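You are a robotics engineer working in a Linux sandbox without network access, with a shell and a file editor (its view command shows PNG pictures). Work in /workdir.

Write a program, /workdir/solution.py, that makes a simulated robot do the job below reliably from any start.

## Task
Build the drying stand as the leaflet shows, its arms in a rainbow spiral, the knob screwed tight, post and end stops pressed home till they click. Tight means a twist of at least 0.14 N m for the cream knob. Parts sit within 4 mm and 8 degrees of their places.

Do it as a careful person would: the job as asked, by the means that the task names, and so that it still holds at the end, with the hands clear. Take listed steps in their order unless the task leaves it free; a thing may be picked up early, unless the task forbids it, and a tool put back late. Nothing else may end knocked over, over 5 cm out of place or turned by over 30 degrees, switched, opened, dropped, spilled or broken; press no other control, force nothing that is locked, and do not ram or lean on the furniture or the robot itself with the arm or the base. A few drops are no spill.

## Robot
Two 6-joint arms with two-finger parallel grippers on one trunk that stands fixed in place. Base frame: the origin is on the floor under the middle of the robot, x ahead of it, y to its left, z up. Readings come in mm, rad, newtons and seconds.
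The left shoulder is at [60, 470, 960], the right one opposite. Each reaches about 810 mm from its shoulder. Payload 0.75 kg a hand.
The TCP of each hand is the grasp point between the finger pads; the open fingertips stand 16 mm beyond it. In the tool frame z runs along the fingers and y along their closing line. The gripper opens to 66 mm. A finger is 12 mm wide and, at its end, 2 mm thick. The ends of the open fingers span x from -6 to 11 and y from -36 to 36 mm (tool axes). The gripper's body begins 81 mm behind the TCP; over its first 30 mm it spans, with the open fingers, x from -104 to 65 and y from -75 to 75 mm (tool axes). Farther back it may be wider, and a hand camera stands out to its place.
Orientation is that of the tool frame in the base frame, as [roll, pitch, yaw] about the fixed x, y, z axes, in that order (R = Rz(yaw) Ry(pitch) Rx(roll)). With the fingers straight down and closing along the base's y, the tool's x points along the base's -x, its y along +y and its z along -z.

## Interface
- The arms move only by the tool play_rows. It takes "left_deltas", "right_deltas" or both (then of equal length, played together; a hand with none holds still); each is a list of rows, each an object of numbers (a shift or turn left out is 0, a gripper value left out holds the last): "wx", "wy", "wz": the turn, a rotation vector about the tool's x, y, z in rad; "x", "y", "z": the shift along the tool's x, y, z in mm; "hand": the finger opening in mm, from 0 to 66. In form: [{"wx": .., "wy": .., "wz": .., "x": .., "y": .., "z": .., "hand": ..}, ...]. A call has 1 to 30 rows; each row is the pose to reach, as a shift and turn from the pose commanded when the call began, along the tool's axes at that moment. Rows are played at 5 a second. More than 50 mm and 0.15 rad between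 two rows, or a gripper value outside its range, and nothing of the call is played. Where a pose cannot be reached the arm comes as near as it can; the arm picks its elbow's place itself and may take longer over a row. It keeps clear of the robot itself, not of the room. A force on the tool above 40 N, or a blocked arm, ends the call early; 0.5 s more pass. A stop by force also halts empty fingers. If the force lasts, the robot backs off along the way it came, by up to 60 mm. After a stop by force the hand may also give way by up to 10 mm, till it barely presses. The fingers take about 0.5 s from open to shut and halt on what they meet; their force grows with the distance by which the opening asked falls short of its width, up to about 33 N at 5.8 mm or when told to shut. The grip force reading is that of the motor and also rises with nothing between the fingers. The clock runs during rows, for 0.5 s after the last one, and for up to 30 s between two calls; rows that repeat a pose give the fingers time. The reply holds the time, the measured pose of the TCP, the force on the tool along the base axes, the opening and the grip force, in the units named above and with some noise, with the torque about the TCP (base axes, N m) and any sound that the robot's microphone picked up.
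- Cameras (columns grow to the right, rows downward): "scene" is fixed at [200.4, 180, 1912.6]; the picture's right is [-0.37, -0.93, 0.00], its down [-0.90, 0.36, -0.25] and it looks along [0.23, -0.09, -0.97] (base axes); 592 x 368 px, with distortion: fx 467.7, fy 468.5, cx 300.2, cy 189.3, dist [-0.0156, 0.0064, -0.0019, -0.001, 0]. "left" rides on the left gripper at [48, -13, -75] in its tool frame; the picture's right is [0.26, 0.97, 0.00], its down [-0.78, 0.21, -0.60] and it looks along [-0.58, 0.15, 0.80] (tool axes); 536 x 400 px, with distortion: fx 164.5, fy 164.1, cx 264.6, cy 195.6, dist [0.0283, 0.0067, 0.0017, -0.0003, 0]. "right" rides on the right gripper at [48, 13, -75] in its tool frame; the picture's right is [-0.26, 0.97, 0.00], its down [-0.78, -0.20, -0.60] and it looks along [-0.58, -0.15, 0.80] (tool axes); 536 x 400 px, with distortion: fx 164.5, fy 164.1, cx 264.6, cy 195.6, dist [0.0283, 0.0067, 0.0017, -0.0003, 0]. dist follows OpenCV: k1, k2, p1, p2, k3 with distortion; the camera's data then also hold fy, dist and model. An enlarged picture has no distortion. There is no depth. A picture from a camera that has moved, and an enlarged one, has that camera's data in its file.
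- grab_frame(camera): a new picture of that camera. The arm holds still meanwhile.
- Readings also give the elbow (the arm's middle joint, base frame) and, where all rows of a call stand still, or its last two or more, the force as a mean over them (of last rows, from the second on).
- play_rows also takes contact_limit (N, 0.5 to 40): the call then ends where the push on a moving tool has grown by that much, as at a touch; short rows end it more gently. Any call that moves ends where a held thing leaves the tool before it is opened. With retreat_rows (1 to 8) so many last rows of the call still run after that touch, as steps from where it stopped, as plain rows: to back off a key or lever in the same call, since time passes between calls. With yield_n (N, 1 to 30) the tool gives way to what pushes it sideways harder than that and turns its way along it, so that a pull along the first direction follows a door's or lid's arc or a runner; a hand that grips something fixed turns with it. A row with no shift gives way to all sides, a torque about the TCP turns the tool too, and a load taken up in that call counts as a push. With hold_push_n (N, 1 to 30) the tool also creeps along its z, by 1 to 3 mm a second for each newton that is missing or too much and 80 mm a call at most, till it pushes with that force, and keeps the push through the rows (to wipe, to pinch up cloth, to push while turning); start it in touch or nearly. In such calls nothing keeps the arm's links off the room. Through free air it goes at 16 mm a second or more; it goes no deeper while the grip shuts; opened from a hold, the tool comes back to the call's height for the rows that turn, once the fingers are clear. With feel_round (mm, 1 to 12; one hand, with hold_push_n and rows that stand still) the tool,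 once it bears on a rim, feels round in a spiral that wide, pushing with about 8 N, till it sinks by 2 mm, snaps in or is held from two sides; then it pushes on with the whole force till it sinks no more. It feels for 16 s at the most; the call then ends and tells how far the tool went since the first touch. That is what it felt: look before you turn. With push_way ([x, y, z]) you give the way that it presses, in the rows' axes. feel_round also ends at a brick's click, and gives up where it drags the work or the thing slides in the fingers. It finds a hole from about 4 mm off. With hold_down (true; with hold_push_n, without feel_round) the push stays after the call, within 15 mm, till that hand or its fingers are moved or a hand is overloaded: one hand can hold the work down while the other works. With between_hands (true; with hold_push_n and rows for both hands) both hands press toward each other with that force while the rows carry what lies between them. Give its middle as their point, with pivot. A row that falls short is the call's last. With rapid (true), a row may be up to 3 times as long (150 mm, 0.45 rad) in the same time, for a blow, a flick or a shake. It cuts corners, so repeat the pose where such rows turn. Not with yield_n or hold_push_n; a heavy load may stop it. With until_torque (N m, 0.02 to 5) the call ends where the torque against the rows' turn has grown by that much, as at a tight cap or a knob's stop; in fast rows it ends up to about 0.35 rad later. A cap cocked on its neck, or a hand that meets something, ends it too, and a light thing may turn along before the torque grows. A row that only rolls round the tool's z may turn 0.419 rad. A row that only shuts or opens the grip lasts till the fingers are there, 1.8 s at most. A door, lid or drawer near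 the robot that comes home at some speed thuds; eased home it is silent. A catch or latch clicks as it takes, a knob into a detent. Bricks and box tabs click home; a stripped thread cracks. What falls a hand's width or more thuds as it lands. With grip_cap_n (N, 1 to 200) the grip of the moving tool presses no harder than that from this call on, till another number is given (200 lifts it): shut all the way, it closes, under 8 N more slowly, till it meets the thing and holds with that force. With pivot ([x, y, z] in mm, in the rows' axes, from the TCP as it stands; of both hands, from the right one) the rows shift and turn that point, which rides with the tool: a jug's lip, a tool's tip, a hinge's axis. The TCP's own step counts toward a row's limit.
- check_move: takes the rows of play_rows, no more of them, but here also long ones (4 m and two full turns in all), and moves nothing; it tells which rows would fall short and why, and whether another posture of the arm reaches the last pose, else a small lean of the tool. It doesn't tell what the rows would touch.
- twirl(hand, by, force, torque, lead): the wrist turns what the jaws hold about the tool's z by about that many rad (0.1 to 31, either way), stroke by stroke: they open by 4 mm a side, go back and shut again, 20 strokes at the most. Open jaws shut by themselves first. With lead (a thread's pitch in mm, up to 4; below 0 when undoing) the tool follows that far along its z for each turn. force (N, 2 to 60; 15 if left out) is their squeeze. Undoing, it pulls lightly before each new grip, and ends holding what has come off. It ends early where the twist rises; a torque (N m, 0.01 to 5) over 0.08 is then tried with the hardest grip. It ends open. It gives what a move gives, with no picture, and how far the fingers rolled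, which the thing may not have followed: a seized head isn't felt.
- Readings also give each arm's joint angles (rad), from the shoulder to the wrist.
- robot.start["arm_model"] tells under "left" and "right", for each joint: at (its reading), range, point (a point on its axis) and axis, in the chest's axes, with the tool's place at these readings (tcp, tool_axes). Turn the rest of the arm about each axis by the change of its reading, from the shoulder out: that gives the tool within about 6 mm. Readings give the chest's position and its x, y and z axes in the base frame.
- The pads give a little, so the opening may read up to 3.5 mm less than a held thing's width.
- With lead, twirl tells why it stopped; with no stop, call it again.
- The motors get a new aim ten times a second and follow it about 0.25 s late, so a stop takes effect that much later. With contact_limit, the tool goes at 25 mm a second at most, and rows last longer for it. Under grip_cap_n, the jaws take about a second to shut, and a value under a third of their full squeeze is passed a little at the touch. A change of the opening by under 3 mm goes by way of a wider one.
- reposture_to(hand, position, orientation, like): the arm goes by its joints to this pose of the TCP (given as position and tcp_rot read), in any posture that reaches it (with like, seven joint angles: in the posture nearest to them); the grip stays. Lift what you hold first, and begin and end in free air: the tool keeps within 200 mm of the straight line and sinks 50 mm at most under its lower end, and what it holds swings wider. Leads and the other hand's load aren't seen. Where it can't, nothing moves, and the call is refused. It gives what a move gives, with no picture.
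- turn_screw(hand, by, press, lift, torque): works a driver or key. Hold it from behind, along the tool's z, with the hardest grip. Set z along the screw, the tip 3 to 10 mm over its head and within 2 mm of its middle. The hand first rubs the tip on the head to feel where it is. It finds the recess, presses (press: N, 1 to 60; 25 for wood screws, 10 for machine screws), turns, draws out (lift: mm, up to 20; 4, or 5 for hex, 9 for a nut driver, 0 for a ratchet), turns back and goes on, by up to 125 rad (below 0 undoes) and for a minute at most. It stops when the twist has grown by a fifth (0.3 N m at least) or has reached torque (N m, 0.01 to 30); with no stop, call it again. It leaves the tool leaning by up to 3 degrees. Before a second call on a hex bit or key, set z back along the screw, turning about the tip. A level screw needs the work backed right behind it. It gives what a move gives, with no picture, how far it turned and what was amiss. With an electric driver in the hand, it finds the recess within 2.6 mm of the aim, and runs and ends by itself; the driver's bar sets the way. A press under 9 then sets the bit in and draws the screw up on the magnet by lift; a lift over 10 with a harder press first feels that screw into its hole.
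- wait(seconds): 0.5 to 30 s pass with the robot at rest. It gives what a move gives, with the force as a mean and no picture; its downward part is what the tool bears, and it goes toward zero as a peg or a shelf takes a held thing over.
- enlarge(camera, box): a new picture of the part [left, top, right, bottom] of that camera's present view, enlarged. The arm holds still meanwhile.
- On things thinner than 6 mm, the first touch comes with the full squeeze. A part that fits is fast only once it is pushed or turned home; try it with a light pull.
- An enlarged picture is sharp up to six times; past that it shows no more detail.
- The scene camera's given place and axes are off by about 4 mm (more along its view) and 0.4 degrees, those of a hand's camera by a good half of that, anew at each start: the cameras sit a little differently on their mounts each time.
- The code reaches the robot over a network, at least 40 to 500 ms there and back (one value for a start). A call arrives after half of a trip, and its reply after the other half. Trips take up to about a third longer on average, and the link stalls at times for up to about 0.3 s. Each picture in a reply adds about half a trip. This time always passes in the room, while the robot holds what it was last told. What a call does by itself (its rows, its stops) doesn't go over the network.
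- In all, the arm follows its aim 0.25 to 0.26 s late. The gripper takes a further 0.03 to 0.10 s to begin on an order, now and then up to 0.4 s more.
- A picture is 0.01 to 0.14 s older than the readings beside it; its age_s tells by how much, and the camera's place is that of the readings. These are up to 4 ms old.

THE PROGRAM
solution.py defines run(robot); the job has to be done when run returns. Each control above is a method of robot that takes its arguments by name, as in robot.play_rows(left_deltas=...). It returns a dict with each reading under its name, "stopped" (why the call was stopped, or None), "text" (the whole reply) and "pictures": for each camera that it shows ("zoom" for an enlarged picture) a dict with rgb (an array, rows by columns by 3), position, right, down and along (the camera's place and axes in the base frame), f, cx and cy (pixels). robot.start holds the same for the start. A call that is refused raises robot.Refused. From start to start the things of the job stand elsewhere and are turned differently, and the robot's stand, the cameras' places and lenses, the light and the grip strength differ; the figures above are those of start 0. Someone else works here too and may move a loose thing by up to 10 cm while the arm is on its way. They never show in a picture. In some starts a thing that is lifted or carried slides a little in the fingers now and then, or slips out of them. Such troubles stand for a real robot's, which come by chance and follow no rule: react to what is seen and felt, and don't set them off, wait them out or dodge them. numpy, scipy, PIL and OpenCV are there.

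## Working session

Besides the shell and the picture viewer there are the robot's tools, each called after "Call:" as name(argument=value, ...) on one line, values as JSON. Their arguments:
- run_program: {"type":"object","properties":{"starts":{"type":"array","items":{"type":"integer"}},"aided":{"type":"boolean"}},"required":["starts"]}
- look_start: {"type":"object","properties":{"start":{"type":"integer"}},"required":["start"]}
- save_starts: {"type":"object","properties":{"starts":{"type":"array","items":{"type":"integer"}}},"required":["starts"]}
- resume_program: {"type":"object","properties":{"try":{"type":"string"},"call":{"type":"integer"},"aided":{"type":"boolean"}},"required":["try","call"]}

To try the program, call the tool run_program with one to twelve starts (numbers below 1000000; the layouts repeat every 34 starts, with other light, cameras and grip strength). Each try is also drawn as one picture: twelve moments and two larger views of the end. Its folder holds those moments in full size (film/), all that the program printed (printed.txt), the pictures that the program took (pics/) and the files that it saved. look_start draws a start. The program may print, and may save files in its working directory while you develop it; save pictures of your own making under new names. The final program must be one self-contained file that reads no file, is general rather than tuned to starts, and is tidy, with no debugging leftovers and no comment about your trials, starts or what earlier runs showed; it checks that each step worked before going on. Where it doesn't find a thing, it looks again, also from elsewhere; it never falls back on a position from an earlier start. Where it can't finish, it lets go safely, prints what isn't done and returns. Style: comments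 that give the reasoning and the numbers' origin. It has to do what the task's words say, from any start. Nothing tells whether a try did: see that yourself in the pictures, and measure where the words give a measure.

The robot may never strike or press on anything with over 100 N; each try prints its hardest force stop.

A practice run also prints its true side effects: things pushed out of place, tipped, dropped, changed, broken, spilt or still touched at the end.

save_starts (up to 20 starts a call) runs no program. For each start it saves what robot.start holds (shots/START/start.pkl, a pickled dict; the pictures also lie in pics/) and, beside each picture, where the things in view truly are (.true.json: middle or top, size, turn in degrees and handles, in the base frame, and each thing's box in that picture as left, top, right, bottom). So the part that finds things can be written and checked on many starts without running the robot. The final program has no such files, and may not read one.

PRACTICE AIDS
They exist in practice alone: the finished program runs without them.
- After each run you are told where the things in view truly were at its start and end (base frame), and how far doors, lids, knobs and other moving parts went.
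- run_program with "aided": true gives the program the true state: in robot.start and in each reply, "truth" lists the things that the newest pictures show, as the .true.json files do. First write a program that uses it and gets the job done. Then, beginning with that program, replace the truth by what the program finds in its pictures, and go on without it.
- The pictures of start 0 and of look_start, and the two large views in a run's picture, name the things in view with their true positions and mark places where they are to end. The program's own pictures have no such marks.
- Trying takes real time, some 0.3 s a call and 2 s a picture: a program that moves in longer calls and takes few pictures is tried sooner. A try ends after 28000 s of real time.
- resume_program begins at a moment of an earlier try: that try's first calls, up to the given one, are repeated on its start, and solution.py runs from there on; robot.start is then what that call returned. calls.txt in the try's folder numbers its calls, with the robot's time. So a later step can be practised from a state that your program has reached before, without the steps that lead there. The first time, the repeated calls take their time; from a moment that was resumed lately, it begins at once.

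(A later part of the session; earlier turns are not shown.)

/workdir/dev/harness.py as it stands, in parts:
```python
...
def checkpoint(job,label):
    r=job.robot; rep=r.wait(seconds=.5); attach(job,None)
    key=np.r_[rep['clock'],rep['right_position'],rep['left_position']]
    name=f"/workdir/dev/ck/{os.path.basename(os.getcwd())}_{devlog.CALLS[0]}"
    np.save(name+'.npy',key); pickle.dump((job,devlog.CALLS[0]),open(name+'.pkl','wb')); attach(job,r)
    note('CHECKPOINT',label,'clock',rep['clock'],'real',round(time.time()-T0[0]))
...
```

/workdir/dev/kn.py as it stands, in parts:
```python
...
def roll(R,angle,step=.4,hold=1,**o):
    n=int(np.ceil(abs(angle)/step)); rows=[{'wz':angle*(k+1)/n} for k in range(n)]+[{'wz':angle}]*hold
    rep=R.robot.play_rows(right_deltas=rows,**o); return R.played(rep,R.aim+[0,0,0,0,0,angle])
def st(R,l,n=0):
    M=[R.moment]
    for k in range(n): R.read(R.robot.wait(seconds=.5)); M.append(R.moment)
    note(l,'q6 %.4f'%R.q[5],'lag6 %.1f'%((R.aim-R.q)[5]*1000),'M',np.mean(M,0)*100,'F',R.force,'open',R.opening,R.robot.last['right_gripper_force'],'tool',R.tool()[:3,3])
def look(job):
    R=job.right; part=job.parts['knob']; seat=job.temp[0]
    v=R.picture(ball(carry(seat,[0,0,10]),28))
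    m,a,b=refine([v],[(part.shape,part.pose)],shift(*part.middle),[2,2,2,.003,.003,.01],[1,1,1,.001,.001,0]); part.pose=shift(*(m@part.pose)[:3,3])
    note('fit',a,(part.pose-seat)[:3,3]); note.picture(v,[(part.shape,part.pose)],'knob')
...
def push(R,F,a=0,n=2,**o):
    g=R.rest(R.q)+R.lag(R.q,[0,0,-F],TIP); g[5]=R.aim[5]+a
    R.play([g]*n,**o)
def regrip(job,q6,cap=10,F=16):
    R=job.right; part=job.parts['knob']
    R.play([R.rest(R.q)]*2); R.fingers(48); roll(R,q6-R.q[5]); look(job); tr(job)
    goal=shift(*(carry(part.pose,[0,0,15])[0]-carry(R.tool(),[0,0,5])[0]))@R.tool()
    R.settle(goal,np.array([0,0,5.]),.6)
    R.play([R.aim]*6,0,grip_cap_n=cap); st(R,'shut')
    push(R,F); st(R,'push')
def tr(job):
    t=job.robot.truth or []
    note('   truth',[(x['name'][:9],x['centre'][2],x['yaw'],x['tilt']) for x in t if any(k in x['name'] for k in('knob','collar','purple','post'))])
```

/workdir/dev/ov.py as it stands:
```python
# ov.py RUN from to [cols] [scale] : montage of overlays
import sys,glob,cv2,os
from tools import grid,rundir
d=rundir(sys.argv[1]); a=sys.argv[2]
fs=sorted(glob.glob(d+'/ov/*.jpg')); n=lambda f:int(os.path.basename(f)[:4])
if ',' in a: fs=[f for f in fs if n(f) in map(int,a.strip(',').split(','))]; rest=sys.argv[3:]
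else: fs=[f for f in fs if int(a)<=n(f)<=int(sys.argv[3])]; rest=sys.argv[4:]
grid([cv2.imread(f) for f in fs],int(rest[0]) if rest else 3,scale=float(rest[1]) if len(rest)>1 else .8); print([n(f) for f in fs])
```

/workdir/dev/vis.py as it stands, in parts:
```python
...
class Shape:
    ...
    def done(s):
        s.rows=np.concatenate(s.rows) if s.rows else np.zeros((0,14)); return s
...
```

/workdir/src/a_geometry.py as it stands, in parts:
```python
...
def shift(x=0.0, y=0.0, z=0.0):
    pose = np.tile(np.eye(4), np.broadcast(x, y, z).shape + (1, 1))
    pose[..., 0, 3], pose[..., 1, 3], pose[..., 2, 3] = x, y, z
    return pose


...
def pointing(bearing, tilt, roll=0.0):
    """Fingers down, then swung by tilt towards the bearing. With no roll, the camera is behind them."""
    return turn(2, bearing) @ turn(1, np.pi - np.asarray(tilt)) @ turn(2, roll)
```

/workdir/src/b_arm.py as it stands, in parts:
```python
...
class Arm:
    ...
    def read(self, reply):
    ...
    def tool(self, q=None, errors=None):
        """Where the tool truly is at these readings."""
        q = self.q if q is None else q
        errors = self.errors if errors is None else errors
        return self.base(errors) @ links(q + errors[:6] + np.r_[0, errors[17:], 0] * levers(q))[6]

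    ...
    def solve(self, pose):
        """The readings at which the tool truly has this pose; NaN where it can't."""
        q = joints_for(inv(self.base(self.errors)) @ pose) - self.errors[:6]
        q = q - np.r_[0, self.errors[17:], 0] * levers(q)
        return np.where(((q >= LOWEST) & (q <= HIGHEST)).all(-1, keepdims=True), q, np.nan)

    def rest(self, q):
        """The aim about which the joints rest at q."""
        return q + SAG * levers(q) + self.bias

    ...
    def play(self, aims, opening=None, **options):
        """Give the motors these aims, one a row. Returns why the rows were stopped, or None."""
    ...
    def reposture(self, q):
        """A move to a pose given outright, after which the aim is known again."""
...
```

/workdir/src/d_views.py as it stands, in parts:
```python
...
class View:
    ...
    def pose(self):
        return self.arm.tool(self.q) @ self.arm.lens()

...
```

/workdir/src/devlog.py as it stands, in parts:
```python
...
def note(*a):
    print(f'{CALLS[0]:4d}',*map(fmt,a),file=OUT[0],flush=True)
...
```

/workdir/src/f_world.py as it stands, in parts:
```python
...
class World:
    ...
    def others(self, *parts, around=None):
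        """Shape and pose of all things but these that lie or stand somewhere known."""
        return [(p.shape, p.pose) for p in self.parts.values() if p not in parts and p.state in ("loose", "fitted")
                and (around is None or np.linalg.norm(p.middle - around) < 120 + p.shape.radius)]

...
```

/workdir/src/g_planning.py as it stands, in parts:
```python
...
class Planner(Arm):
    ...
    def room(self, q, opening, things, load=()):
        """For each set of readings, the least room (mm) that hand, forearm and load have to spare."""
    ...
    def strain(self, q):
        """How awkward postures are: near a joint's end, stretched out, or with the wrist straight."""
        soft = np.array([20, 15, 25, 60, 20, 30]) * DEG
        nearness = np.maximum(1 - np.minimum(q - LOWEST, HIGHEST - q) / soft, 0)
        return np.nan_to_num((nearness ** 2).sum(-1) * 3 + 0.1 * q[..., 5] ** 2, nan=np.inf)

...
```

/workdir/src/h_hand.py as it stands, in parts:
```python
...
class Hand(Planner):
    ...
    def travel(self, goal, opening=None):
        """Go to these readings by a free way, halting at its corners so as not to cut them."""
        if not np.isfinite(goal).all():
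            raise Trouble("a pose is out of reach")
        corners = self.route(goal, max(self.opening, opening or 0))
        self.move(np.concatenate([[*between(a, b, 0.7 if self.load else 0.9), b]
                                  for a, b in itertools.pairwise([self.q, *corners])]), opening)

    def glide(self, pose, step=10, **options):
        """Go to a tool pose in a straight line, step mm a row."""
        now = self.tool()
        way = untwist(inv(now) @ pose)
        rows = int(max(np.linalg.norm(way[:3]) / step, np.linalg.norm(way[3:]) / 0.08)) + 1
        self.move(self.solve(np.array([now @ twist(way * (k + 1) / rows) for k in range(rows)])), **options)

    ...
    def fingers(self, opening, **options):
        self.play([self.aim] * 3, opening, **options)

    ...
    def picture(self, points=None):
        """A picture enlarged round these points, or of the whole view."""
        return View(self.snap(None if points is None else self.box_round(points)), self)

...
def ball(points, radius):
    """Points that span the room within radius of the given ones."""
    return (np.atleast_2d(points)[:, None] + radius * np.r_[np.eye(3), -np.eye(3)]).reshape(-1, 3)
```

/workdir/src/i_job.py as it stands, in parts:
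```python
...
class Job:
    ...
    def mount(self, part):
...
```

```bash
cd /workdir; cut -c1-135 runs/045_start0/log.txt | grep -v settle | sed 's/ tool .*-5[0-9.]* / z /'
```

```text
 716 RESUMED /workdir/dev/ck/040_start0_716.npy 0.20
 720 fit 0.83 [-3.1 -2.4 -0.6]
 720    truth [('purple st', 932.0, 44.0, 3), ('steel col', 946.0, -112.0, 3)]
 726 REPLY play_rows None ['heard: pop']
 726 shut q6 -2.5959 lag6 -2.6 M [-3.0 -9.0 -6.0] F [-3.9 0.3 -0.4] open 29.90 9.40 z 968.9]
 727 REPLY play_rows None ['heard: snap']
 727 push q6 -2.5967 lag6 -1.8 M [1.0 -10.0 0.0] F [2.8 -0.4 12.0] open 29.20 7.70 z 964.8]
 728 firm q6 -2.5969 lag6 -1.5 M [6.0 -20.0 -1.0] F [0.9 -0.2 11.5] open 28.80 32.10 z 964.8]
 729   0.388 q6 -2.2088 lag6 10.3 M [13.0 -10.0 12.0] F [2.2 0.0 14.6] open 28.80 33.20 z 964.9]
 730   0.790 q6 -1.8065 lag6 8.0 M [13.0 -22.0 11.0] F [1.5 0.0 11.5] open 28.80 32.00 z 964.5]
 731 REPLY play_rows None ['heard: pop']
 731   1.191 q6 -1.4062 lag6 7.8 M [3.0 -34.0 10.0] F [1.1 0.1 11.9] open 28.80 32.30 z 964.1]
 732 REPLY play_rows stopped in row 2 (right hand): the torque grew by the amount asked; the commanded pose is now the measured one []
 732   1.250 q6 -1.3470 lag6 0.0 M [-11.0 8.0 -6.0] F [3.0 -1.0 2.3] open 29.50 32.30 z 964.1]
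 733 CHECKPOINT end clock 1095.50 real 81
 734 fit 0.88 [-1.8 -1.8 -0.9]
 734    truth [('purple st', 932.0, 33.0, 2), ('steel col', 946.0, -164.0, 2)]
 735 push q6 -1.3500 lag6 3.0 M [-16.0 -25.0 -3.0] F [-1.3 -0.1 5.7] open 29.50 33.50 z 964.0]
 736   1.251 q6 -1.3492 lag6 14.2 M [-14.0 -26.0 5.0] F [-0.3 -0.7 6.8] open 29.50 33.00 z 964.0]
 737   1.261 q6 -1.3385 lag6 15.5 M [-12.0 -19.0 6.0] F [-0.2 0.7 7.0] open 29.50 33.40 z 964.0]
 738   1.271 q6 -1.3290 lag6 18.0 M [-17.0 -28.0 9.0] F [-3.0 -0.8 6.6] open 29.50 32.90 z 964.0]
 739   1.287 q6 -1.3131 lag6 14.1 M [-14.0 -32.0 9.0] F [-3.3 -0.5 6.9] open 29.50 32.40 z 964.0]
 740   1.299 q6 -1.3009 lag6 13.9 M [-13.0 -24.0 3.0] F [-0.3 0.3 7.5] open 29.50 33.00 z 964.0]
 741   1.311 q6 -1.2886 lag6 13.6 M [-11.0 -26.0 9.0] F [-3.1 1.3 5.2] open 29.50 33.00 z 964.0]
 742   1.323 q6 -1.2769 lag6 13.9 M [0.0 22.0 12.0] F [3.0 -0.6 10.9] open 29.50 32.60 z 963.9]
 743   1.333 q6 -1.2671 lag6 16.1 M [-12.0 -22.0 13.0] F [-1.0 -0.5 7.8] open 29.50 33.10 z 963.9]
 744   1.339 q6 -1.2613 lag6 22.3 M [-14.0 -15.0 21.0] F [-0.6 -0.7 8.5] open 29.50 33.40 z 963.9]
 745   1.351 q6 -1.2486 lag6 21.6 M [-11.0 -29.0 30.0] F [-1.4 0.0 7.3] open 29.50 32.80 z 964.0]
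 747 held q6 -1.2468 lag6 19.8 M [-13.0 -27.7 26.3] F [-1.2 -0.5 6.9] open 29.50 33.30 z 964.0]
 748   undo 1.350 q6 -1.2486 lag6 9.5 M [-4.0 14.0 12.0] F [2.1 -0.5 11.4] open 29.50 33.30 z 963.9]
 749   undo 1.344 q6 -1.2545 lag6 3.4 M [-8.0 -20.0 10.0] F [-2.1 0.4 8.0] open 29.50 33.50 z 963.9]
 750   undo 1.337 q6 -1.2611 lag6 -1.9 M [-10.0 -14.0 6.0] F [-0.8 -0.5 9.7] open 29.50 32.70 z 963.9]
 751   undo 1.328 q6 -1.2706 lag6 -4.4 M [2.0 20.0 -3.0] F [1.2 -0.3 11.5] open 29.50 32.90 z 963.9]
 752   undo 1.317 q6 -1.2814 lag6 -5.6 M [-10.0 -14.0 -5.0] F [-2.9 0.0 8.3] open 29.50 33.10 z 963.9]
 753   undo 1.300 q6 -1.2982 lag6 -0.9 M [-13.0 -21.0 -9.0] F [-3.4 -0.3 8.9] open 29.50 32.90 z 963.9]
 754 REPLY play_rows None ['heard: snap']
 754   undo 1.000 q6 -1.5983 lag6 -0.8 M [-33.0 -44.0 -14.0] F [-2.3 0.9 10.6] open 28.80 32.60 z 963.6]
 755   undo 0.703 q6 -1.8947 lag6 -4.3 M [-14.0 -47.0 -9.0] F [-2.7 0.3 8.4] open 28.80 32.90 z 963.7]
 756   undo 0.403 q6 -2.1950 lag6 -4.0 M [-9.0 2.0 -11.0] F [-1.3 0.1 11.8] open 28.80 32.40 z 963.7]
 757   undo 0.104 q6 -2.4943 lag6 -4.7 M [-2.0 -32.0 -10.0] F [-2.1 -1.1 10.8] open 28.80 32.10 z 963.6]
 758   undo -0.203 q6 -2.8011 lag6 2.1 M [-11.0 -20.0 -9.0] F [-3.3 0.0 11.0] open 28.80 32.20 z 963.7]
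 759 fit 0.76 [-2.3 -2.4 -0.4]
 759    truth [('purple st', 932.0, 44.0, 2), ('steel col', 946.0, -98.0, 2)]
 759 END real 226 clock 1119.50
```

```bash
cd /workdir/dev; cat > script.py <<'EOF'
from kn import *
def script(job):
    P=job.parts; R=job.right; part=P['knob']; part.pose=shift(*part.pose[:3,3]); tot=0
    R.play([R.aim]*4,0,grip_cap_n=200); st(R,'shut'); push(R,18); st(R,'push'); push(R,18); st(R,'push')
    a=.4
    while R.q[5]<2.6:
        q=R.q[5]; roll(R,a,.2); tot+=R.q[5]-q; st(R,f'  {tot:.3f}')
        if tot>2.7: a=.1 if R.moment[2]<.16 else .015
        if R.moment[2]>.27 or 'pop' in R.said: break
    st(R,'held',2); note.checkpoint(job,'bare tight')
    for a in [.012]*5+[.05]*4+[.2]*4:
        q=R.q[5]; roll(R,-a); tot+=R.q[5]-q; st(R,f'  undo {tot:.3f}')
    look(job); tr(job)
EOF
```

```text
(no output)
```

Call:
resume_program(try="037_start0", call=323, aided=true)

```text
start 0: the program ran to its end; ended at 499 s after 33 calls; force stops 0; side effects: stand knob is still touched; picture: runs/046_start0/film.png
truly, at the start (base frame, mm): cream stand foot middle [545.0, 40.0, 756.0], turned -90.0 degrees; white drip dish middle [549.0, 419.0, 745.0], turned 91.0 degrees; white sleeve middle [566.0, 222.0, 766.0], turned -96.0 degrees; red stand arm middle [445.0, -230.0, 747.0], turned -90.0 degrees; orange stand arm middle [371.0, 400.0, 747.0], turned 90.0 degrees; yellow stand arm middle [510.0, -230.0, 747.0], turned -90.0 degrees; green stand arm middle [458.0, 178.0, 747.0], turned -179.0 degrees; blue stand arm middle [374.0, -164.0, 747.0], turned -86.0 degrees; purple stand arm middle [445.0, 310.0, 747.0], turned 90.0 degrees; steel collar middle [581.0, -85.0, 740.0], turned -52.0 degrees; steel post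 middle [380.0, 33.0, 755.0], turned 176.0 degrees; white end stop middle [585.0, -160.0, 746.0], turned -90.0 degrees; white end stop middle [585.0, -210.0, 746.0], turned -90.0 degrees; white end stop middle [585.0, -260.0, 746.0], turned -90.0 degrees; white end stop middle [645.0, -160.0, 746.0], turned -90.0 degrees; white end stop middle [645.0, -210.0, 746.0], turned -90.0 degrees
truly, at the end (base frame, mm): cream stand foot middle [468.0, -509.0, 750.0], turned -82.0 degrees; white drip dish middle [549.0, 419.0, 745.0], turned 91.0 degrees; white sleeve middle [566.0, 222.0, 766.0], turned -96.0 degrees; red stand arm middle [413.0, -654.0, 741.0], turned 1.0 degrees; orange stand arm middle [371.0, 400.0, 747.0], turned 90.0 degrees; yellow stand arm middle [584.0, -608.0, 741.0], turned 60.0 degrees; green stand arm middle [458.0, 178.0, 747.0], turned -179.0 degrees; blue stand arm middle [374.0, -164.0, 747.0], turned -86.0 degrees; purple stand arm middle [445.0, 310.0, 747.0], turned 90.0 degrees; steel collar middle [581.0, -85.0, 740.0], turned -52.0 degrees; steel post middle [466.0, -510.0, 853.0], turned 100.0 degrees; white end stop middle [585.0, -160.0, 746.0], turned -90.0 degrees; white end stop middle [585.0, -210.0, 746.0], turned -90.0 degrees; white end stop middle [585.0, -260.0, 746.0], turned -90.0 degrees; white end stop middle [645.0, -160.0, 746.0], turned -90.0 degrees; white end stop middle [645.0, -210.0, 746.0], turned -90.0 degrees
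```

```bash
cd /workdir; cut -c1-135 runs/046_start0/log.txt | grep -v settle | sed 's/ tool .*-5[0-9.]* / z /; s/ q6 [-0-9.]*//; s/M \[[-0-9.]* [-0-9.]* /M /; s/F \[[-0-9.]* [-0-9.]* /F /'
```

```text
 323 RESUMED /workdir/dev/ck/037_start0_323.npy 0.60
 324 shut lag6 -1.4 M 1.0] F -0.4] open 30.60 32.90 z 969.2]
 325 push lag6 -1.2 M -5.0] F 19.7] open 30.60 33.40 z 967.4]
 326 push lag6 -0.5 M -6.0] F 19.0] open 30.60 32.90 z 967.3]
 327   0.396 lag6 3.3 M 11.0] F 19.2] open 30.60 33.30 z 967.4]
 328   0.792 lag6 7.6 M 10.0] F 17.2] open 31.00 32.60 z 967.1]
 329   1.188 lag6 11.2 M 12.0] F 15.1] open 31.00 33.40 z 966.8]
 330   1.594 lag6 5.0 M 10.0] F 15.7] open 31.00 33.30 z 966.5]
 331   1.993 lag6 6.0 M 11.0] F 15.8] open 31.00 33.50 z 966.2]
 332   2.392 lag6 7.4 M 12.0] F 16.6] open 30.60 32.90 z 965.8]
 333   2.795 lag6 4.2 M 20.0] F 17.0] open 30.60 33.10 z 965.4]
 334   2.805 lag6 9.7 M 19.0] F 17.6] open 30.60 32.80 z 965.4]
 335   2.821 lag6 8.6 M 24.0] F 15.8] open 30.60 32.90 z 965.4]
 336   2.836 lag6 8.4 M 22.0] F 18.8] open 30.60 33.10 z 965.4]
 337   2.852 lag6 7.4 M 25.0] F 15.4] open 30.60 33.10 z 965.4]
 338   2.866 lag6 8.3 M 26.0] F 16.2] open 30.60 33.00 z 965.2]
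 339   2.880 lag6 9.9 M 28.0] F 17.6] open 30.60 33.40 z 965.1]
 341 held lag6 7.9 M 28.0] F 18.3] open 30.60 32.70 z 965.1]
 342 CHECKPOINT bare tight clock 486.50 real 29
 343   undo 2.873 lag6 2.2 M 13.0] F 17.1] open 30.60 32.90 z 965.1]
 344   undo 2.868 lag6 -4.8 M 9.0] F 18.5] open 30.60 33.30 z 965.0]
 345   undo 2.856 lag6 -4.4 M 0.0] F 18.1] open 30.60 32.90 z 965.0]
 346   undo 2.853 lag6 -13.1 M 1.0] F 18.4] open 30.60 32.20 z 965.0]
 347   undo 2.834 lag6 -6.5 M 0.0] F 18.2] open 30.60 32.80 z 965.0]
 348   undo 2.788 lag6 -10.9 M -16.0] F 18.8] open 30.60 32.70 z 965.0]
 349   undo 2.743 lag6 -15.5 M -16.0] F 18.2] open 30.60 32.60 z 965.0]
 350   undo 2.687 lag6 -9.8 M -21.0] F 17.8] open 30.60 32.80 z 965.0]
 351   undo 2.638 lag6 -10.3 M -17.0] F 19.3] open 30.60 32.90 z 965.0]
 352   undo 2.434 lag6 -6.1 M -11.0] F 16.0] open 30.60 33.40 z 964.8]
 353   undo 2.237 lag6 -9.1 M -8.0] F 16.5] open 30.60 32.90 z 964.8]
 354   undo 2.039 lag6 -11.1 M -12.0] F 15.9] open 30.60 33.00 z 964.7]
 355   undo 1.835 lag6 -7.2 M -9.0] F 16.1] open 30.60 32.70 z 964.7]
 356 fit 0.23 [-1.2 -0.2 -1.2]
 356    truth [('purple st', 747.0, 90.0, 0), ('steel col', 740.0, -52.0, 0), ('steel pos', 853.0, 100.0, 2)]
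 356 END real 49 clock 499.30
```

```bash
cd /workdir/dev; cat > script.py <<'EOF'
from kn import *
def script(job):
    P=job.parts; R=job.right; part=P['knob']; tot=0; end=False
    R.read(R.robot.start); R.aim=R.rest(R.q)+R.lag(R.q,[0,0,-16],TIP)+[0,0,0,0,0,.008]
    R.play([R.rest(R.q)]*2); R.fingers(48); bias=R.bias.copy(); R.reposture(R.rest(R.q)); R.bias=bias
    for stroke in range(3):
        regrip(job,-2.6,200,18)
        while R.q[5]<2.5 and not end:
            q=R.q[5]; roll(R,.2,.2); tot+=R.q[5]-q; st(R,f'  {tot:.3f}')
            end=R.moment[2]>.17 or 'pop' in R.said
        if end: break
    note.checkpoint(job,'end')
    for k in range(10):
        if R.moment[2]>.27 or 'pop' in R.said: break
        q=R.q[5]; roll(R,.02); tot+=R.q[5]-q; st(R,f'  {tot:.3f}')
    st(R,'held',2); roll(R,-.012); R.play([R.rest(R.q)]*2); R.fingers(48)
    look(job); tr(job); note.checkpoint(job,'tight')
EOF
```

```text
(no output)
```

Call:
resume_program(try="044_start0", call=755, aided=true)

```text
start 0: the program ran to its end; ended at 1142 s after 26 calls; force stops 0; side effects: none; picture: runs/047_start0/film.png
truly, at the start (base frame, mm): cream stand foot middle [545.0, 40.0, 756.0], turned -90.0 degrees; white drip dish middle [549.0, 419.0, 745.0], turned 91.0 degrees; white sleeve middle [566.0, 222.0, 766.0], turned -96.0 degrees; red stand arm middle [445.0, -230.0, 747.0], turned -90.0 degrees; orange stand arm middle [371.0, 400.0, 747.0], turned 90.0 degrees; yellow stand arm middle [510.0, -230.0, 747.0], turned -90.0 degrees; green stand arm middle [458.0, 178.0, 747.0], turned -179.0 degrees; blue stand arm middle [374.0, -164.0, 747.0], turned -86.0 degrees; purple stand arm middle [445.0, 310.0, 747.0], turned 90.0 degrees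; steel collar middle [581.0, -85.0, 740.0], turned -52.0 degrees; steel post middle [380.0, 33.0, 755.0], turned 176.0 degrees; white end stop middle [585.0, -160.0, 746.0], turned -90.0 degrees; white end stop middle [585.0, -210.0, 746.0], turned -90.0 degrees; white end stop middle [585.0, -260.0, 746.0], turned -90.0 degrees; white end stop middle [645.0, -160.0, 746.0], turned -90.0 degrees; white end stop middle [645.0, -210.0, 746.0], turned -90.0 degrees
truly, at the end (base frame, mm): cream stand foot middle [467.0, -510.0, 750.0], turned -83.0 degrees; white drip dish middle [467.0, -511.0, 779.0], turned 13.0 degrees; white sleeve middle [468.0, -509.0, 803.0], turned 68.0 degrees; red stand arm middle [459.0, -456.0, 844.0], turned 98.0 degrees; orange stand arm middle [416.0, -490.0, 862.0], turned 159.0 degrees; yellow stand arm middle [424.0, -545.0, 879.0], turned -141.0 degrees; green stand arm middle [475.0, -565.0, 897.0], turned -81.0 degrees; blue stand arm middle [518.0, -531.0, 915.0], turned -22.0 degrees; purple stand arm middle [511.0, -477.0, 933.0], turned 37.0 degrees; steel collar middle [467.0, -510.0, 945.0], turned -120.0 degrees; white end stop middle [585.0, -160.0, 746.0], turned -90.0 degrees; white end stop middle [585.0, -210.0, 746.0], turned -90.0 degrees; white end stop middle [585.0, -260.0, 746.0], turned -90.0 degrees; white end stop middle [645.0, -160.0, 746.0], turned -90.0 degrees; white end stop middle [645.0, -210.0, 746.0], turned -90.0 degrees; white end stop middle [603.0, -297.0, 746.0], turned 123.0 degrees
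```

```bash
cd /workdir; cat > kl <<'EOF'
#!/bin/bash
cut -c1-135 /workdir/runs/$1_start*/log.txt | grep -v -E "settle|  move " | sed 's/ tool .*-5[0-9.]* / z /; s/ q6 [-0-9.]*//; s/M \[[-0-9.]* [-0-9.]* /M /; s/ lag6 [-0-9.]*//; s/\]//g'
EOF
chmod +x kl; ./kl 047
```

```text
 733 RESUMED /workdir/dev/ck/045_start0_733.npy 21.30
 740 fit 0.84 [-3.0 -2.2 -1.0
 740    truth [('purple st', 933.0, 42.0, 2), ('steel col', 945.0, -114.0, 2)
 746 shut M -7.0 F [5.4 -0.1 0.4 open 29.20 33.00 z 967.9
 747 push M -6.0 F [-1.9 0.1 19.8 open 29.20 33.50 z 967.5
 748   0.189 M 12.0 F [-2.2 0.3 18.3 open 29.20 32.40 z 967.7
 749   0.391 M 10.0 F [-1.9 0.5 17.6 open 29.20 33.20 z 967.6
 750   0.591 M 10.0 F [-0.5 1.3 18.2 open 29.20 33.30 z 967.6
 751 REPLY play_rows None ['heard: pop'
 751   0.786 M 16.0 F [-2.8 1.5 17.0 open 29.20 32.90 z 966.5
 752 CHECKPOINT end clock 1135.30 real 90
 754 held M 10.0 F [-1.9 0.3 17.1 open 29.20 32.90 z 966.5
 758 fit 0.86 [-2.7 -2.0 -1.3
 758    truth [('purple st', 933.0, 37.0, 2), ('steel col', 945.0, -120.0, 2)
 759 CHECKPOINT tight clock 1142.10 real 118
 759 END real 118 clock 1142.10
```

```bash
cd /workdir/dev; cat >> kn.py <<'EOF'
def side_look(job,z,label,dist=120,n=2,rad=38):
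    R=job.right; pt=job.site[:3,3]+[0,0,z]; done=[]
    turns=pointing(np.arange(0,360,10)[:,None,None]*DEG,np.arange(-110,111,5)[:,None]*DEG,np.array([0,90,180,270])*DEG).reshape(-1,4,4)
    S=np.array([-0.4,0,0.917]); sights=turns[:,:3,:3]@S
    q=R.solve(shift(*pt)@turns@shift(*-R.mount[:3,3]-dist*S))
    for i in range(n):
        costs=R.strain(q)*.3+60*(sights[:,2]+.05)**2
        for d in done: costs=costs+20*np.abs(sights@d)**2
        for k in np.argsort(costs):
            if np.isfinite(costs[k]) and R.room(q[k],0,job.world.others())[0]>8: break
        done.append(sights[k]); note('side',sights[k]*100,costs[k])
        R.travel(q[k],0); v=R.picture(ball(pt,rad)); cv2.imwrite(f'{label}{i}.png',v.rgb[...,::-1])
EOF
cat > script.py <<'EOF'
from kn import *
def script(job):
    P=job.parts; R=job.right; part=P['knob']; R.load=None; part.state='fitted'
    R.glide(R.tool()@shift(z=-50))
    side_look(job,185,'side',150,2,55)
EOF
```

```text
(no output)
```

Call:
resume_program(try="047_start0", call=781)

```text
start 0: the program ran to its end; ended at 1169 s after 7 calls; force stops 0; side effects: none; picture: runs/048_start0/film.png
truly, at the start (base frame, mm): cream stand foot middle [545.0, 40.0, 756.0], turned -90.0 degrees; white drip dish middle [549.0, 419.0, 745.0], turned 91.0 degrees; white sleeve middle [566.0, 222.0, 766.0], turned -96.0 degrees; red stand arm middle [445.0, -230.0, 747.0], turned -90.0 degrees; orange stand arm middle [371.0, 400.0, 747.0], turned 90.0 degrees; yellow stand arm middle [510.0, -230.0, 747.0], turned -90.0 degrees; green stand arm middle [458.0, 178.0, 747.0], turned -179.0 degrees; blue stand arm middle [374.0, -164.0, 747.0], turned -86.0 degrees; purple stand arm middle [445.0, 310.0, 747.0],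 turned 90.0 degrees; steel collar middle [581.0, -85.0, 740.0], turned -52.0 degrees; steel post middle [380.0, 33.0, 755.0], turned 176.0 degrees; white end stop middle [585.0, -160.0, 746.0], turned -90.0 degrees; white end stop middle [585.0, -210.0, 746.0], turned -90.0 degrees; white end stop middle [585.0, -260.0, 746.0], turned -90.0 degrees; white end stop middle [645.0, -160.0, 746.0], turned -90.0 degrees; white end stop middle [645.0, -210.0, 746.0], turned -90.0 degrees
truly, at the end (base frame, mm): cream stand foot middle [467.0, -510.0, 750.0], turned -83.0 degrees; white drip dish middle [467.0, -511.0, 779.0], turned 13.0 degrees; white sleeve middle [468.0, -509.0, 803.0], turned 68.0 degrees; red stand arm middle [459.0, -456.0, 844.0], turned 98.0 degrees; orange stand arm middle [416.0, -490.0, 862.0], turned 159.0 degrees; yellow stand arm middle [424.0, -545.0, 879.0], turned -141.0 degrees; green stand arm middle [475.0, -565.0, 897.0], turned -81.0 degrees; blue stand arm middle [518.0, -531.0, 915.0], turned -22.0 degrees; purple stand arm middle [511.0, -477.0, 933.0], turned 37.0 degrees; steel collar middle [467.0, -510.0, 945.0], turned -120.0 degrees; white end stop middle [585.0, -160.0, 746.0], turned -90.0 degrees; white end stop middle [585.0, -210.0, 746.0], turned -90.0 degrees; white end stop middle [585.0, -260.0, 746.0], turned -90.0 degrees; white end stop middle [645.0, -160.0, 746.0], turned -90.0 degrees; white end stop middle [645.0, -210.0, 746.0], turned -90.0 degrees; white end stop middle [603.0, -297.0, 746.0], turned 123.0 degrees
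```

```bash
cd /workdir; ./kl 048; cd runs/048_start0; python3 -c "
import cv2,numpy as np
a=[cv2.resize(cv2.imread(f'side{i}.png'),None,fx=1.6,fy=1.6,interpolation=cv2.INTER_CUBIC) for i in (0,1)]
cv2.imwrite('/tmp/a.png',np.hstack(a))"
```

```text
 759 RESUMED /workdir/dev/ck/047_start0_759.npy 0.20
 760 side [68.8 72.2 -8.0 0.08
 763 side [68.8 -72.2 -8.0 0.12
 766 END real 34 clock 1168.50
```

View /tmp/a.png

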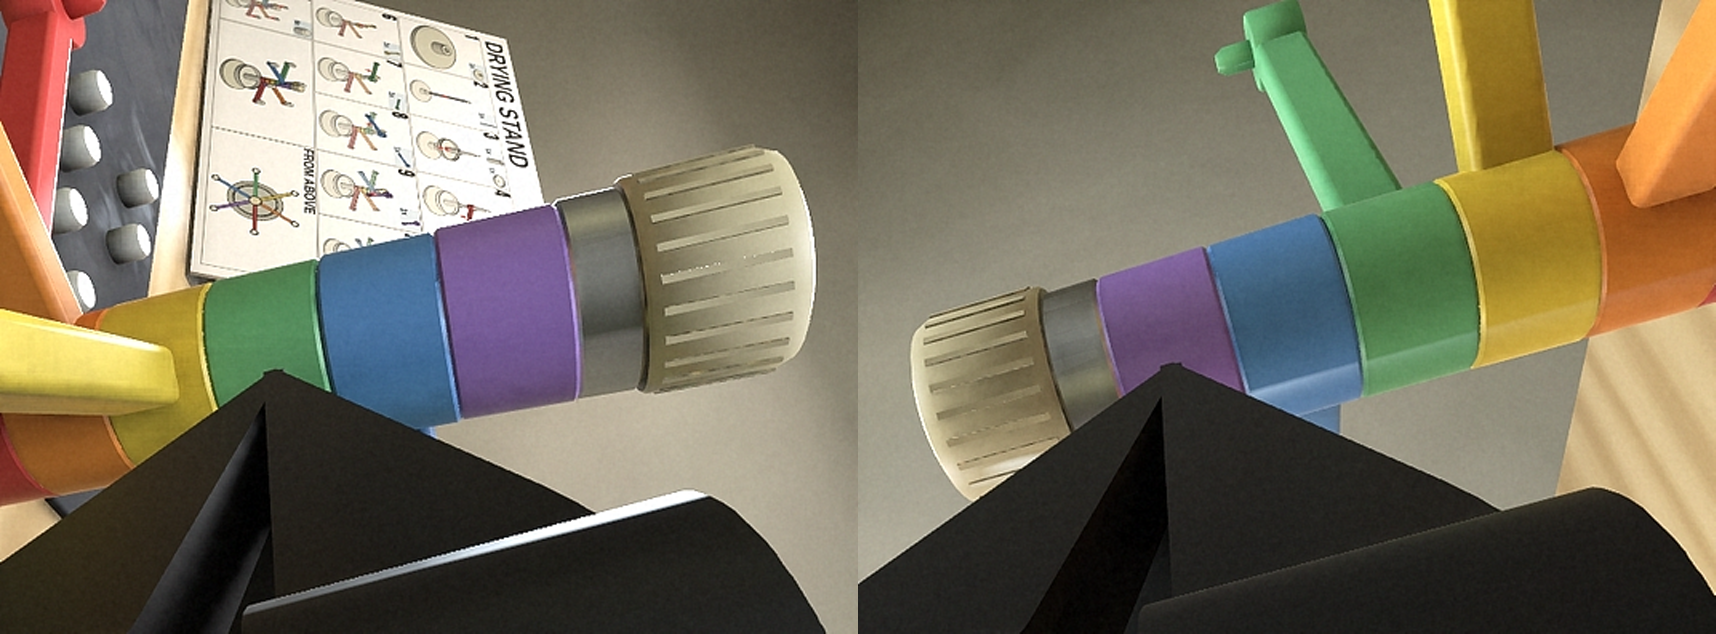

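```bash
cd /workdir/dev; cat > script.py <<'EOF'
from kn import *
def script(job):
    P=job.parts; R=job.right; part=P['knob']; tot=0
    R.play([R.aim]*4,0,grip_cap_n=200); st(R,'shut')
    for F in (15,22,30):
        push(R,F); st(R,'push')
        if 'snap' in R.said: break
    else:
        for k in range(8):
            q=R.q[5]; roll(R,-.04); tot+=R.q[5]-q; st(R,f'  undo {tot:.3f}')
            if 'snap' in R.said: break
    push(R,28); st(R,'push')
    for k in range(30):
        q=R.q[5]; roll(R,.04 if R.moment[2]<.17 else .02); tot+=R.q[5]-q; st(R,f'  {tot:.3f}')
        if R.moment[2]>.29: break
    st(R,'held',2); roll(R,-.012); R.play([R.rest(R.q)]*2); st(R,'eased'); R.fingers(48)
    look(job); tr(job); note.checkpoint(job,'tight')
EOF
```

```text
(no output)
```

Call:
resume_program(try="047_start0", call=781, aided=true)

```text
start 0: the program ran to its end; ended at 1170 s after 28 calls; force stops 0; side effects: none; picture: runs/049_start0/film.png
truly, at the start (base frame, mm): cream stand foot middle [545.0, 40.0, 756.0], turned -90.0 degrees; white drip dish middle [549.0, 419.0, 745.0], turned 91.0 degrees; white sleeve middle [566.0, 222.0, 766.0], turned -96.0 degrees; red stand arm middle [445.0, -230.0, 747.0], turned -90.0 degrees; orange stand arm middle [371.0, 400.0, 747.0], turned 90.0 degrees; yellow stand arm middle [510.0, -230.0, 747.0], turned -90.0 degrees; green stand arm middle [458.0, 178.0, 747.0], turned -179.0 degrees; blue stand arm middle [374.0, -164.0, 747.0], turned -86.0 degrees; purple stand arm middle [445.0, 310.0, 747.0], turned 90.0 degrees; steel collar middle [581.0, -85.0, 740.0], turned -52.0 degrees; steel post middle [380.0, 33.0, 755.0], turned 176.0 degrees; white end stop middle [585.0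, -160.0, 746.0], turned -90.0 degrees; white end stop middle [585.0, -210.0, 746.0], turned -90.0 degrees; white end stop middle [585.0, -260.0, 746.0], turned -90.0 degrees; white end stop middle [645.0, -160.0, 746.0], turned -90.0 degrees; white end stop middle [645.0, -210.0, 746.0], turned -90.0 degrees
truly, at the end (base frame, mm): cream stand foot middle [467.0, -510.0, 750.0], turned -83.0 degrees; white drip dish middle [468.0, -511.0, 779.0], turned 13.0 degrees; white sleeve middle [468.0, -510.0, 803.0], turned 67.0 degrees; red stand arm middle [462.0, -456.0, 844.0], turned 96.0 degrees; orange stand arm middle [418.0, -487.0, 862.0], turned 155.0 degrees; yellow stand arm middle [423.0, -543.0, 879.0], turned -144.0 degrees; green stand arm middle [472.0, -565.0, 897.0], turned -85.0 degrees; blue stand arm middle [517.0, -535.0, 914.0], turned -26.0 degrees; purple stand arm middle [515.0, -480.0, 933.0], turned 33.0 degrees; steel collar middle [469.0, -510.0, 945.0], turned -124.0 degrees; white end stop middle [585.0, -160.0, 746.0], turned -90.0 degrees; white end stop middle [585.0, -210.0, 746.0], turned -90.0 degrees; white end stop middle [585.0, -260.0, 746.0], turned -90.0 degrees; white end stop middle [645.0, -160.0, 746.0], turned -90.0 degrees; white end stop middle [645.0, -210.0, 746.0], turned -90.0 degrees; white end stop middle [603.0, -297.0, 746.0], turned 123.0 degrees
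```

```bash
cd /workdir; ./kl 049
```

```text
 759 RESUMED /workdir/dev/ck/047_start0_759.npy 0.20
 760 shut M -5.0 F [-0.9 0.6 0.0 open 28.80 32.90 z 967.0
 761 push M 9.0 F [1.9 -0.4 17.7 open 28.80 33.20 z 966.4
 762 push M 8.0 F [-2.2 1.0 24.7 open 28.80 33.20 z 966.4
 763 push M 1.0 F [-0.4 -0.4 31.2 open 28.80 32.20 z 966.2
 764   undo -0.033 M -5.0 F [-0.7 0.8 32.4 open 28.80 33.10 z 966.1
 765   undo -0.067 M -7.0 F [-2.0 0.0 30.5 open 28.80 33.30 z 966.1
 766   undo -0.106 M -7.0 F [-3.0 1.0 30.5 open 28.80 32.60 z 966.1
 767   undo -0.142 M -30.0 F [-2.3 1.3 31.6 open 28.80 33.30 z 966.2
 768   undo -0.185 M -27.0 F [-1.8 1.5 32.9 open 28.80 33.30 z 966.1
 769   undo -0.225 M -32.0 F [-2.2 1.4 31.8 open 28.80 33.10 z 966.1
 770   undo -0.261 M -32.0 F [-3.7 0.7 31.3 open 28.80 32.80 z 966.0
 771   undo -0.299 M -32.0 F [-3.0 1.6 30.9 open 28.80 33.10 z 966.0
 772 push M -34.0 F [0.5 1.0 32.3 open 28.80 32.90 z 966.1
 773   -0.274 M 4.0 F [1.4 0.5 32.6 open 28.80 33.50 z 966.0
 774   -0.241 M 11.0 F [0.4 0.1 30.2 open 28.80 33.10 z 966.0
 775   -0.201 M 11.0 F [-2.2 0.2 29.8 open 28.80 32.80 z 966.0
 776   -0.160 M 9.0 F [-0.5 0.3 29.2 open 28.80 32.90 z 966.0
 777   -0.119 M 19.0 F [-3.3 1.0 28.8 open 28.80 33.00 z 966.0
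 778   -0.100 M 14.0 F [1.0 0.1 29.9 open 28.80 33.00 z 965.9
 779   -0.065 M 23.0 F [-2.4 0.8 29.3 open 28.80 33.10 z 965.9
 780   -0.045 M 34.0 F [-2.0 1.1 28.6 open 28.80 33.10 z 965.9
 782 held M 28.7 F [-2.6 0.2 30.4 open 28.80 32.80 z 965.8
 784 eased M 14.0 F [-3.3 0.7 3.9 open 28.80 33.00 z 966.3
 786 fit 0.83 [-1.7 -2.1 -1.2
 786    truth [('purple st', 933.0, 33.0, 2), ('steel col', 945.0, -124.0, 2)
 787 CHECKPOINT tight clock 1170.10 real 142
 787 END real 142 clock 1170.10
```

```bash
cd /workdir/dev; cat > script.py <<'EOF'
from kn import *
def script(job):
    P=job.parts; R=job.right; part=P['knob']; R.load=None; part.state='fitted'; part.pose=shift(*part.pose[:3,3])
    R.play([R.aim],48,grip_cap_n=200)
    R.glide(R.tool()@shift(z=-50))
    note([(s,P[s].state,P[s].middle) for s in STOPS])
    job.mount(P[STOPS[0]])
    note.checkpoint(job,'stop 1')
EOF
```

```text
(no output)
```

Call:
resume_program(try="032_start0", call=680)

```text
start 0: the program ran to its end; ended at 1082 s after 36 calls; force stops 0; side effects: none; picture: runs/050_start0/film.png
truly, at the start (base frame, mm): cream stand foot middle [545.0, 40.0, 756.0], turned -90.0 degrees; white drip dish middle [549.0, 419.0, 745.0], turned 91.0 degrees; white sleeve middle [566.0, 222.0, 766.0], turned -96.0 degrees; red stand arm middle [445.0, -230.0, 747.0], turned -90.0 degrees; orange stand arm middle [371.0, 400.0, 747.0], turned 90.0 degrees; yellow stand arm middle [510.0, -230.0, 747.0], turned -90.0 degrees; green stand arm middle [458.0, 178.0, 747.0], turned -179.0 degrees; blue stand arm middle [374.0, -164.0, 747.0], turned -86.0 degrees; purple stand arm middle [445.0, 310.0, 747.0], turned 90.0 degrees; steel collar middle [581.0, -85.0, 740.0],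 turned -52.0 degrees; steel post middle [380.0, 33.0, 755.0], turned 176.0 degrees; white end stop middle [585.0, -160.0, 746.0], turned -90.0 degrees; white end stop middle [585.0, -210.0, 746.0], turned -90.0 degrees; white end stop middle [585.0, -260.0, 746.0], turned -90.0 degrees; white end stop middle [645.0, -160.0, 746.0], turned -90.0 degrees; white end stop middle [645.0, -210.0, 746.0], turned -90.0 degrees
truly, at the end (base frame, mm): cream stand foot middle [467.0, -510.0, 750.0], turned -83.0 degrees; white drip dish middle [468.0, -511.0, 779.0], turned 13.0 degrees; white sleeve middle [468.0, -509.0, 803.0], turned 67.0 degrees; red stand arm middle [461.0, -456.0, 844.0], turned 96.0 degrees; orange stand arm middle [417.0, -488.0, 862.0], turned 157.0 degrees; yellow stand arm middle [424.0, -544.0, 880.0], turned -143.0 degrees; green stand arm middle [474.0, -565.0, 897.0], turned -82.0 degrees; blue stand arm middle [518.0, -532.0, 914.0], turned -23.0 degrees; purple stand arm middle [512.0, -477.0, 932.0], turned 37.0 degrees; steel collar middle [468.0, -510.0, 946.0], turned -120.0 degrees; steel post middle [467.0, -510.0, 853.0], turned 97.0 degrees; white end stop middle [455.0, -396.0, 856.0], turned -141.0 degrees; white end stop middle [585.0, -210.0, 746.0], turned -90.0 degrees; white end stop middle [585.0, -260.0, 746.0], turned -90.0 degrees; white end stop middle [645.0, -160.0, 746.0], turned -90.0 degrees; white end stop middle [645.0, -210.0, 746.0], turned -90.0 degrees
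```

```bash
cd /workdir; ./kl 050
```

```text
 680 RESUMED /workdir/dev/ck/032_start0_680.npy 0.20
 682 [("red arm's stop", 'loose', array([ 583.7 , -162.61,  746.35)), ("orange arm's stop", 'loose', array([ 601.86, -299.45,  746.35
 682 fetch red arm's stop 0.28 None
 684   look_at red arm's stop 0.90 0.90 [1.4 -0.0 -0.9 [0.1 -0.5 -0.1
 686   look_at red arm's stop 0.89 0.88 [-0.0 0.0 0.0 [-0.0 0.0 3.5
 689   look_at red arm's stop 0.75 0.74 [-0.3 -0.1 0.4 [-0.1 -0.2 12.6
 690   closed 17.60
 692   hold red arm's stop 0.81 [-1.3 -0.3 0.1 -0.1 0.3 0.0 17.60
 693 CHECKPOINT red arm's stop held clock 1057.10 real 27
 693   lookout [0.0 0.0 19.0
 693   lookout [-20.0 -34.6 12.0
 695   hold red arm's stop 0.82 [-0.0 -0.0 0.1 -0.1 0.1 -0.0 17.60
 696   base 0.67 0.67 [2.7 -1.4 -0.2 [0.2 0.8 -1.0
 698   hold red arm's stop 0.85 [0.0 -0.0 -0.0 0.1 -0.0 -0.1 17.60
 699   base 0.64 0.61 [3.0 -1.4 -0.5 [0.2 0.8 -1.0
 700    enter [-0.0 1.8 3.3 [0.0 -1.9 -0.3 [0.7 0.2 1.9
 701    enter [0.3 -0.6 3.4 [-0.1 -0.8 -1.2 [1.8 0.1 2.6
 702    enter [-0.9 -1.9 1.1 [-0.0 0.6 -0.5 [-1.7 -0.8 1.3
 703    enter [-0.2 -0.8 -0.1 [-0.2 0.9 -0.0 [-3.9 -0.6 0.6
 704    enter [0.3 -0.4 0.3 [-0.3 1.7 0.0 [-3.9 -1.2 0.5
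 705    enter [0.5 0.0 -0.7 [-0.5 1.4 -0.4 [-3.0 -1.1 0.8
 706    enter [0.5 0.5 -1.4 [-0.6 0.2 -1.7 [-1.3 -2.0 2.8
 707    enter [-0.7 -0.8 -1.5 [-0.1 0.3 0.0 [5.2 0.0 -1.0
 708    enter [-0.2 -0.6 -2.3 [-0.3 0.4 -0.8 [-4.8 -2.3 1.0
 709    enter [0.2 0.1 -3.9 [-0.3 0.3 -1.2 [-3.0 -1.2 1.2
 710    lower [0.8 0.5 -1.8 [-0.6 -0.1 -1.1 [0.9 -0.3 3.0
 710    press [0.8 0.5 -1.8 [-0.6 -0.1 -1.1 [0.9 -0.3 3.0 0
 711 REPLY play_rows None ['heard: snap'
 711    press [1.2 0.9 -5.0 [-0.0 0.0 -0.0 [-4.8 -1.4 1.8 1
 715   look_at red arm's stop 0.82 0.82 [0.6 -0.1 -0.9 [-0.1 0.0 -0.2
 715   seated [0.6 0.3 -0.9 -0.1 -0.0 -0.2
 716 CHECKPOINT stop 1 clock 1082.10 real 90
 716 END real 90 clock 1082.10
```

```bash
cd /workdir/dev; export PYTHONPATH=$PYTHONPATH:/workdir/src; python3 ov.py 050 686,692,696,699,715, 3 1.0
```

```text
[686, 692, 696, 699, 715]
```

View /tmp/a.png

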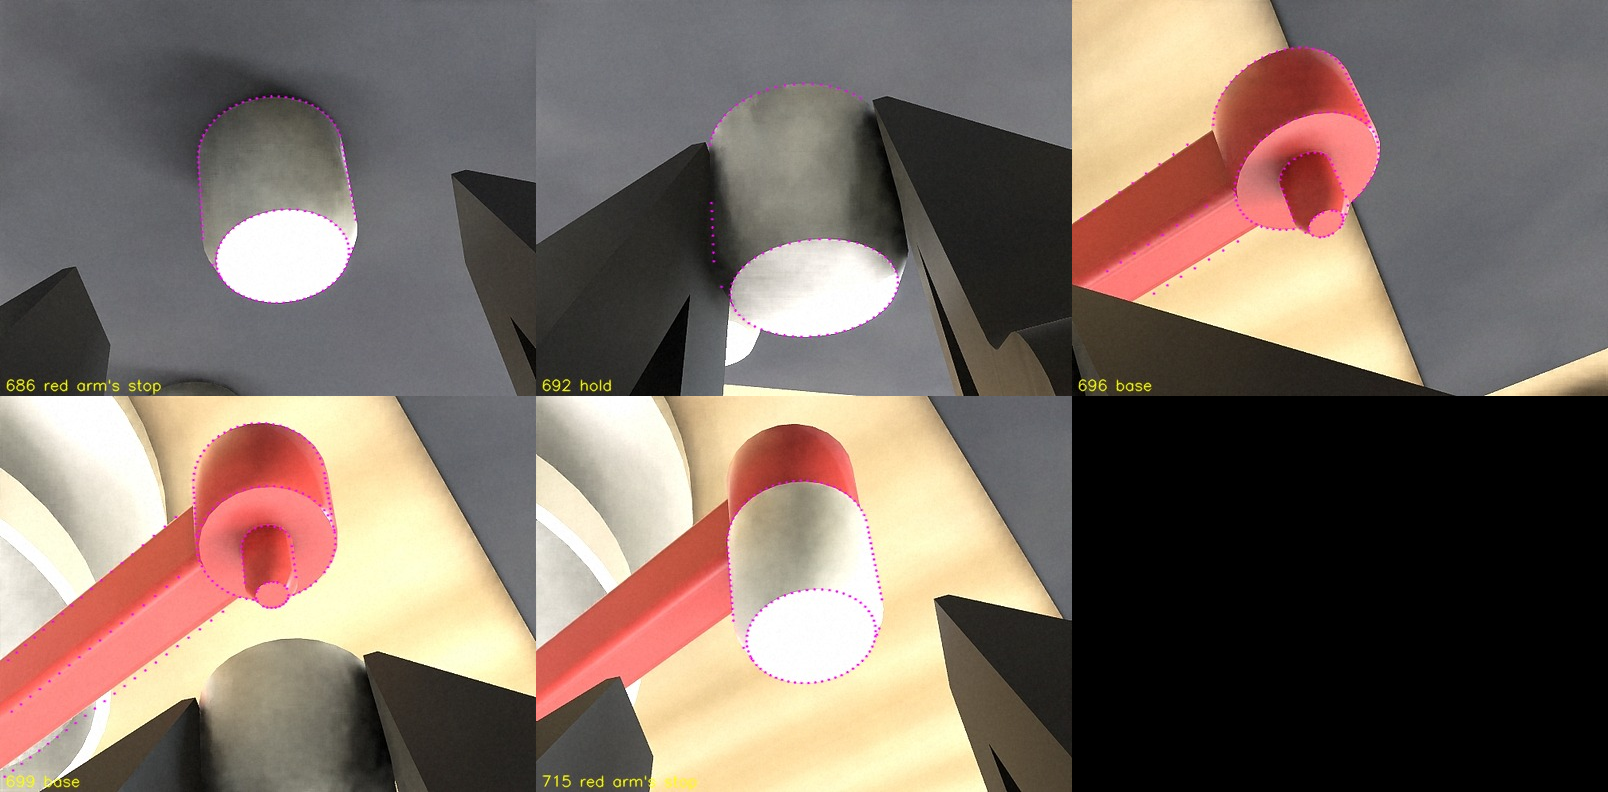

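```bash
cd /workdir/dev; cat > script.py <<'EOF'
from kn import *
def script(job):
    P=job.parts
    for s in STOPS[1:]:
        job.mount(P[s])
    note.checkpoint(job,'all stops')
EOF
```

```text
(no output)
```

Call:
resume_program(try="050_start0", call=716)

```text
start 0: the program ran to its end; ended at 1166 s after 75 calls; force stops 0; side effects: none; picture: runs/051_start0/film.png
truly, at the start (base frame, mm): cream stand foot middle [545.0, 40.0, 756.0], turned -90.0 degrees; white drip dish middle [549.0, 419.0, 745.0], turned 91.0 degrees; white sleeve middle [566.0, 222.0, 766.0], turned -96.0 degrees; red stand arm middle [445.0, -230.0, 747.0], turned -90.0 degrees; orange stand arm middle [371.0, 400.0, 747.0], turned 90.0 degrees; yellow stand arm middle [510.0, -230.0, 747.0], turned -90.0 degrees; green stand arm middle [458.0, 178.0, 747.0], turned -179.0 degrees; blue stand arm middle [374.0, -164.0, 747.0], turned -86.0 degrees; purple stand arm middle [445.0, 310.0, 747.0], turned 90.0 degrees; steel collar middle [581.0, -85.0, 740.0], turned -52.0 degrees; steel post middle [380.0, 33.0, 755.0], turned 176.0 degrees; white end stop middle [585.0, -160.0, 746.0], turned -90.0 degrees; white end stop middle [585.0, -210.0, 746.0], turned -90.0 degrees; white end stop middle [585.0, -260.0, 746.0], turned -90.0 degrees; white end stop middle [645.0, -160.0, 746.0], turned -90.0 degrees; white end stop middle [645.0, -210.0, 746.0], turned -90.0 degrees
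truly, at the end (base frame, mm): cream stand foot middle [467.0, -510.0, 750.0], turned -83.0 degrees; white drip dish middle [468.0, -511.0, 779.0], turned 13.0 degrees; white sleeve middle [467.0, -510.0, 803.0], turned 68.0 degrees; red stand arm middle [459.0, -457.0, 844.0], turned 99.0 degrees; orange stand arm middle [416.0, -491.0, 861.0], turned 158.0 degrees; yellow stand arm middle [423.0, -545.0, 878.0], turned -143.0 degrees; green stand arm middle [474.0, -567.0, 896.0], turned -83.0 degrees; blue stand arm middle [517.0, -534.0, 915.0], turned -24.0 degrees; purple stand arm middle [511.0, -479.0, 934.0], turned 37.0 degrees; steel collar middle [468.0, -513.0, 947.0], turned -120.0 degrees; white end stop middle [450.0, -398.0, 856.0], turned -139.0 degrees; white end stop middle [585.0, -210.0, 746.0], turned -90.0 degrees; white end stop middle [585.0, -260.0, 746.0], turned -90.0 degrees; white end stop middle [386.0, -576.0, 887.0], turned -171.0 degrees; white end stop middle [645.0, -210.0, 746.0], turned -90.0 degrees; white end stop middle [360.0, -469.0, 872.0], turned 116.0 degrees
EXC Trouble("the yellow arm's stop is not where it was")
```

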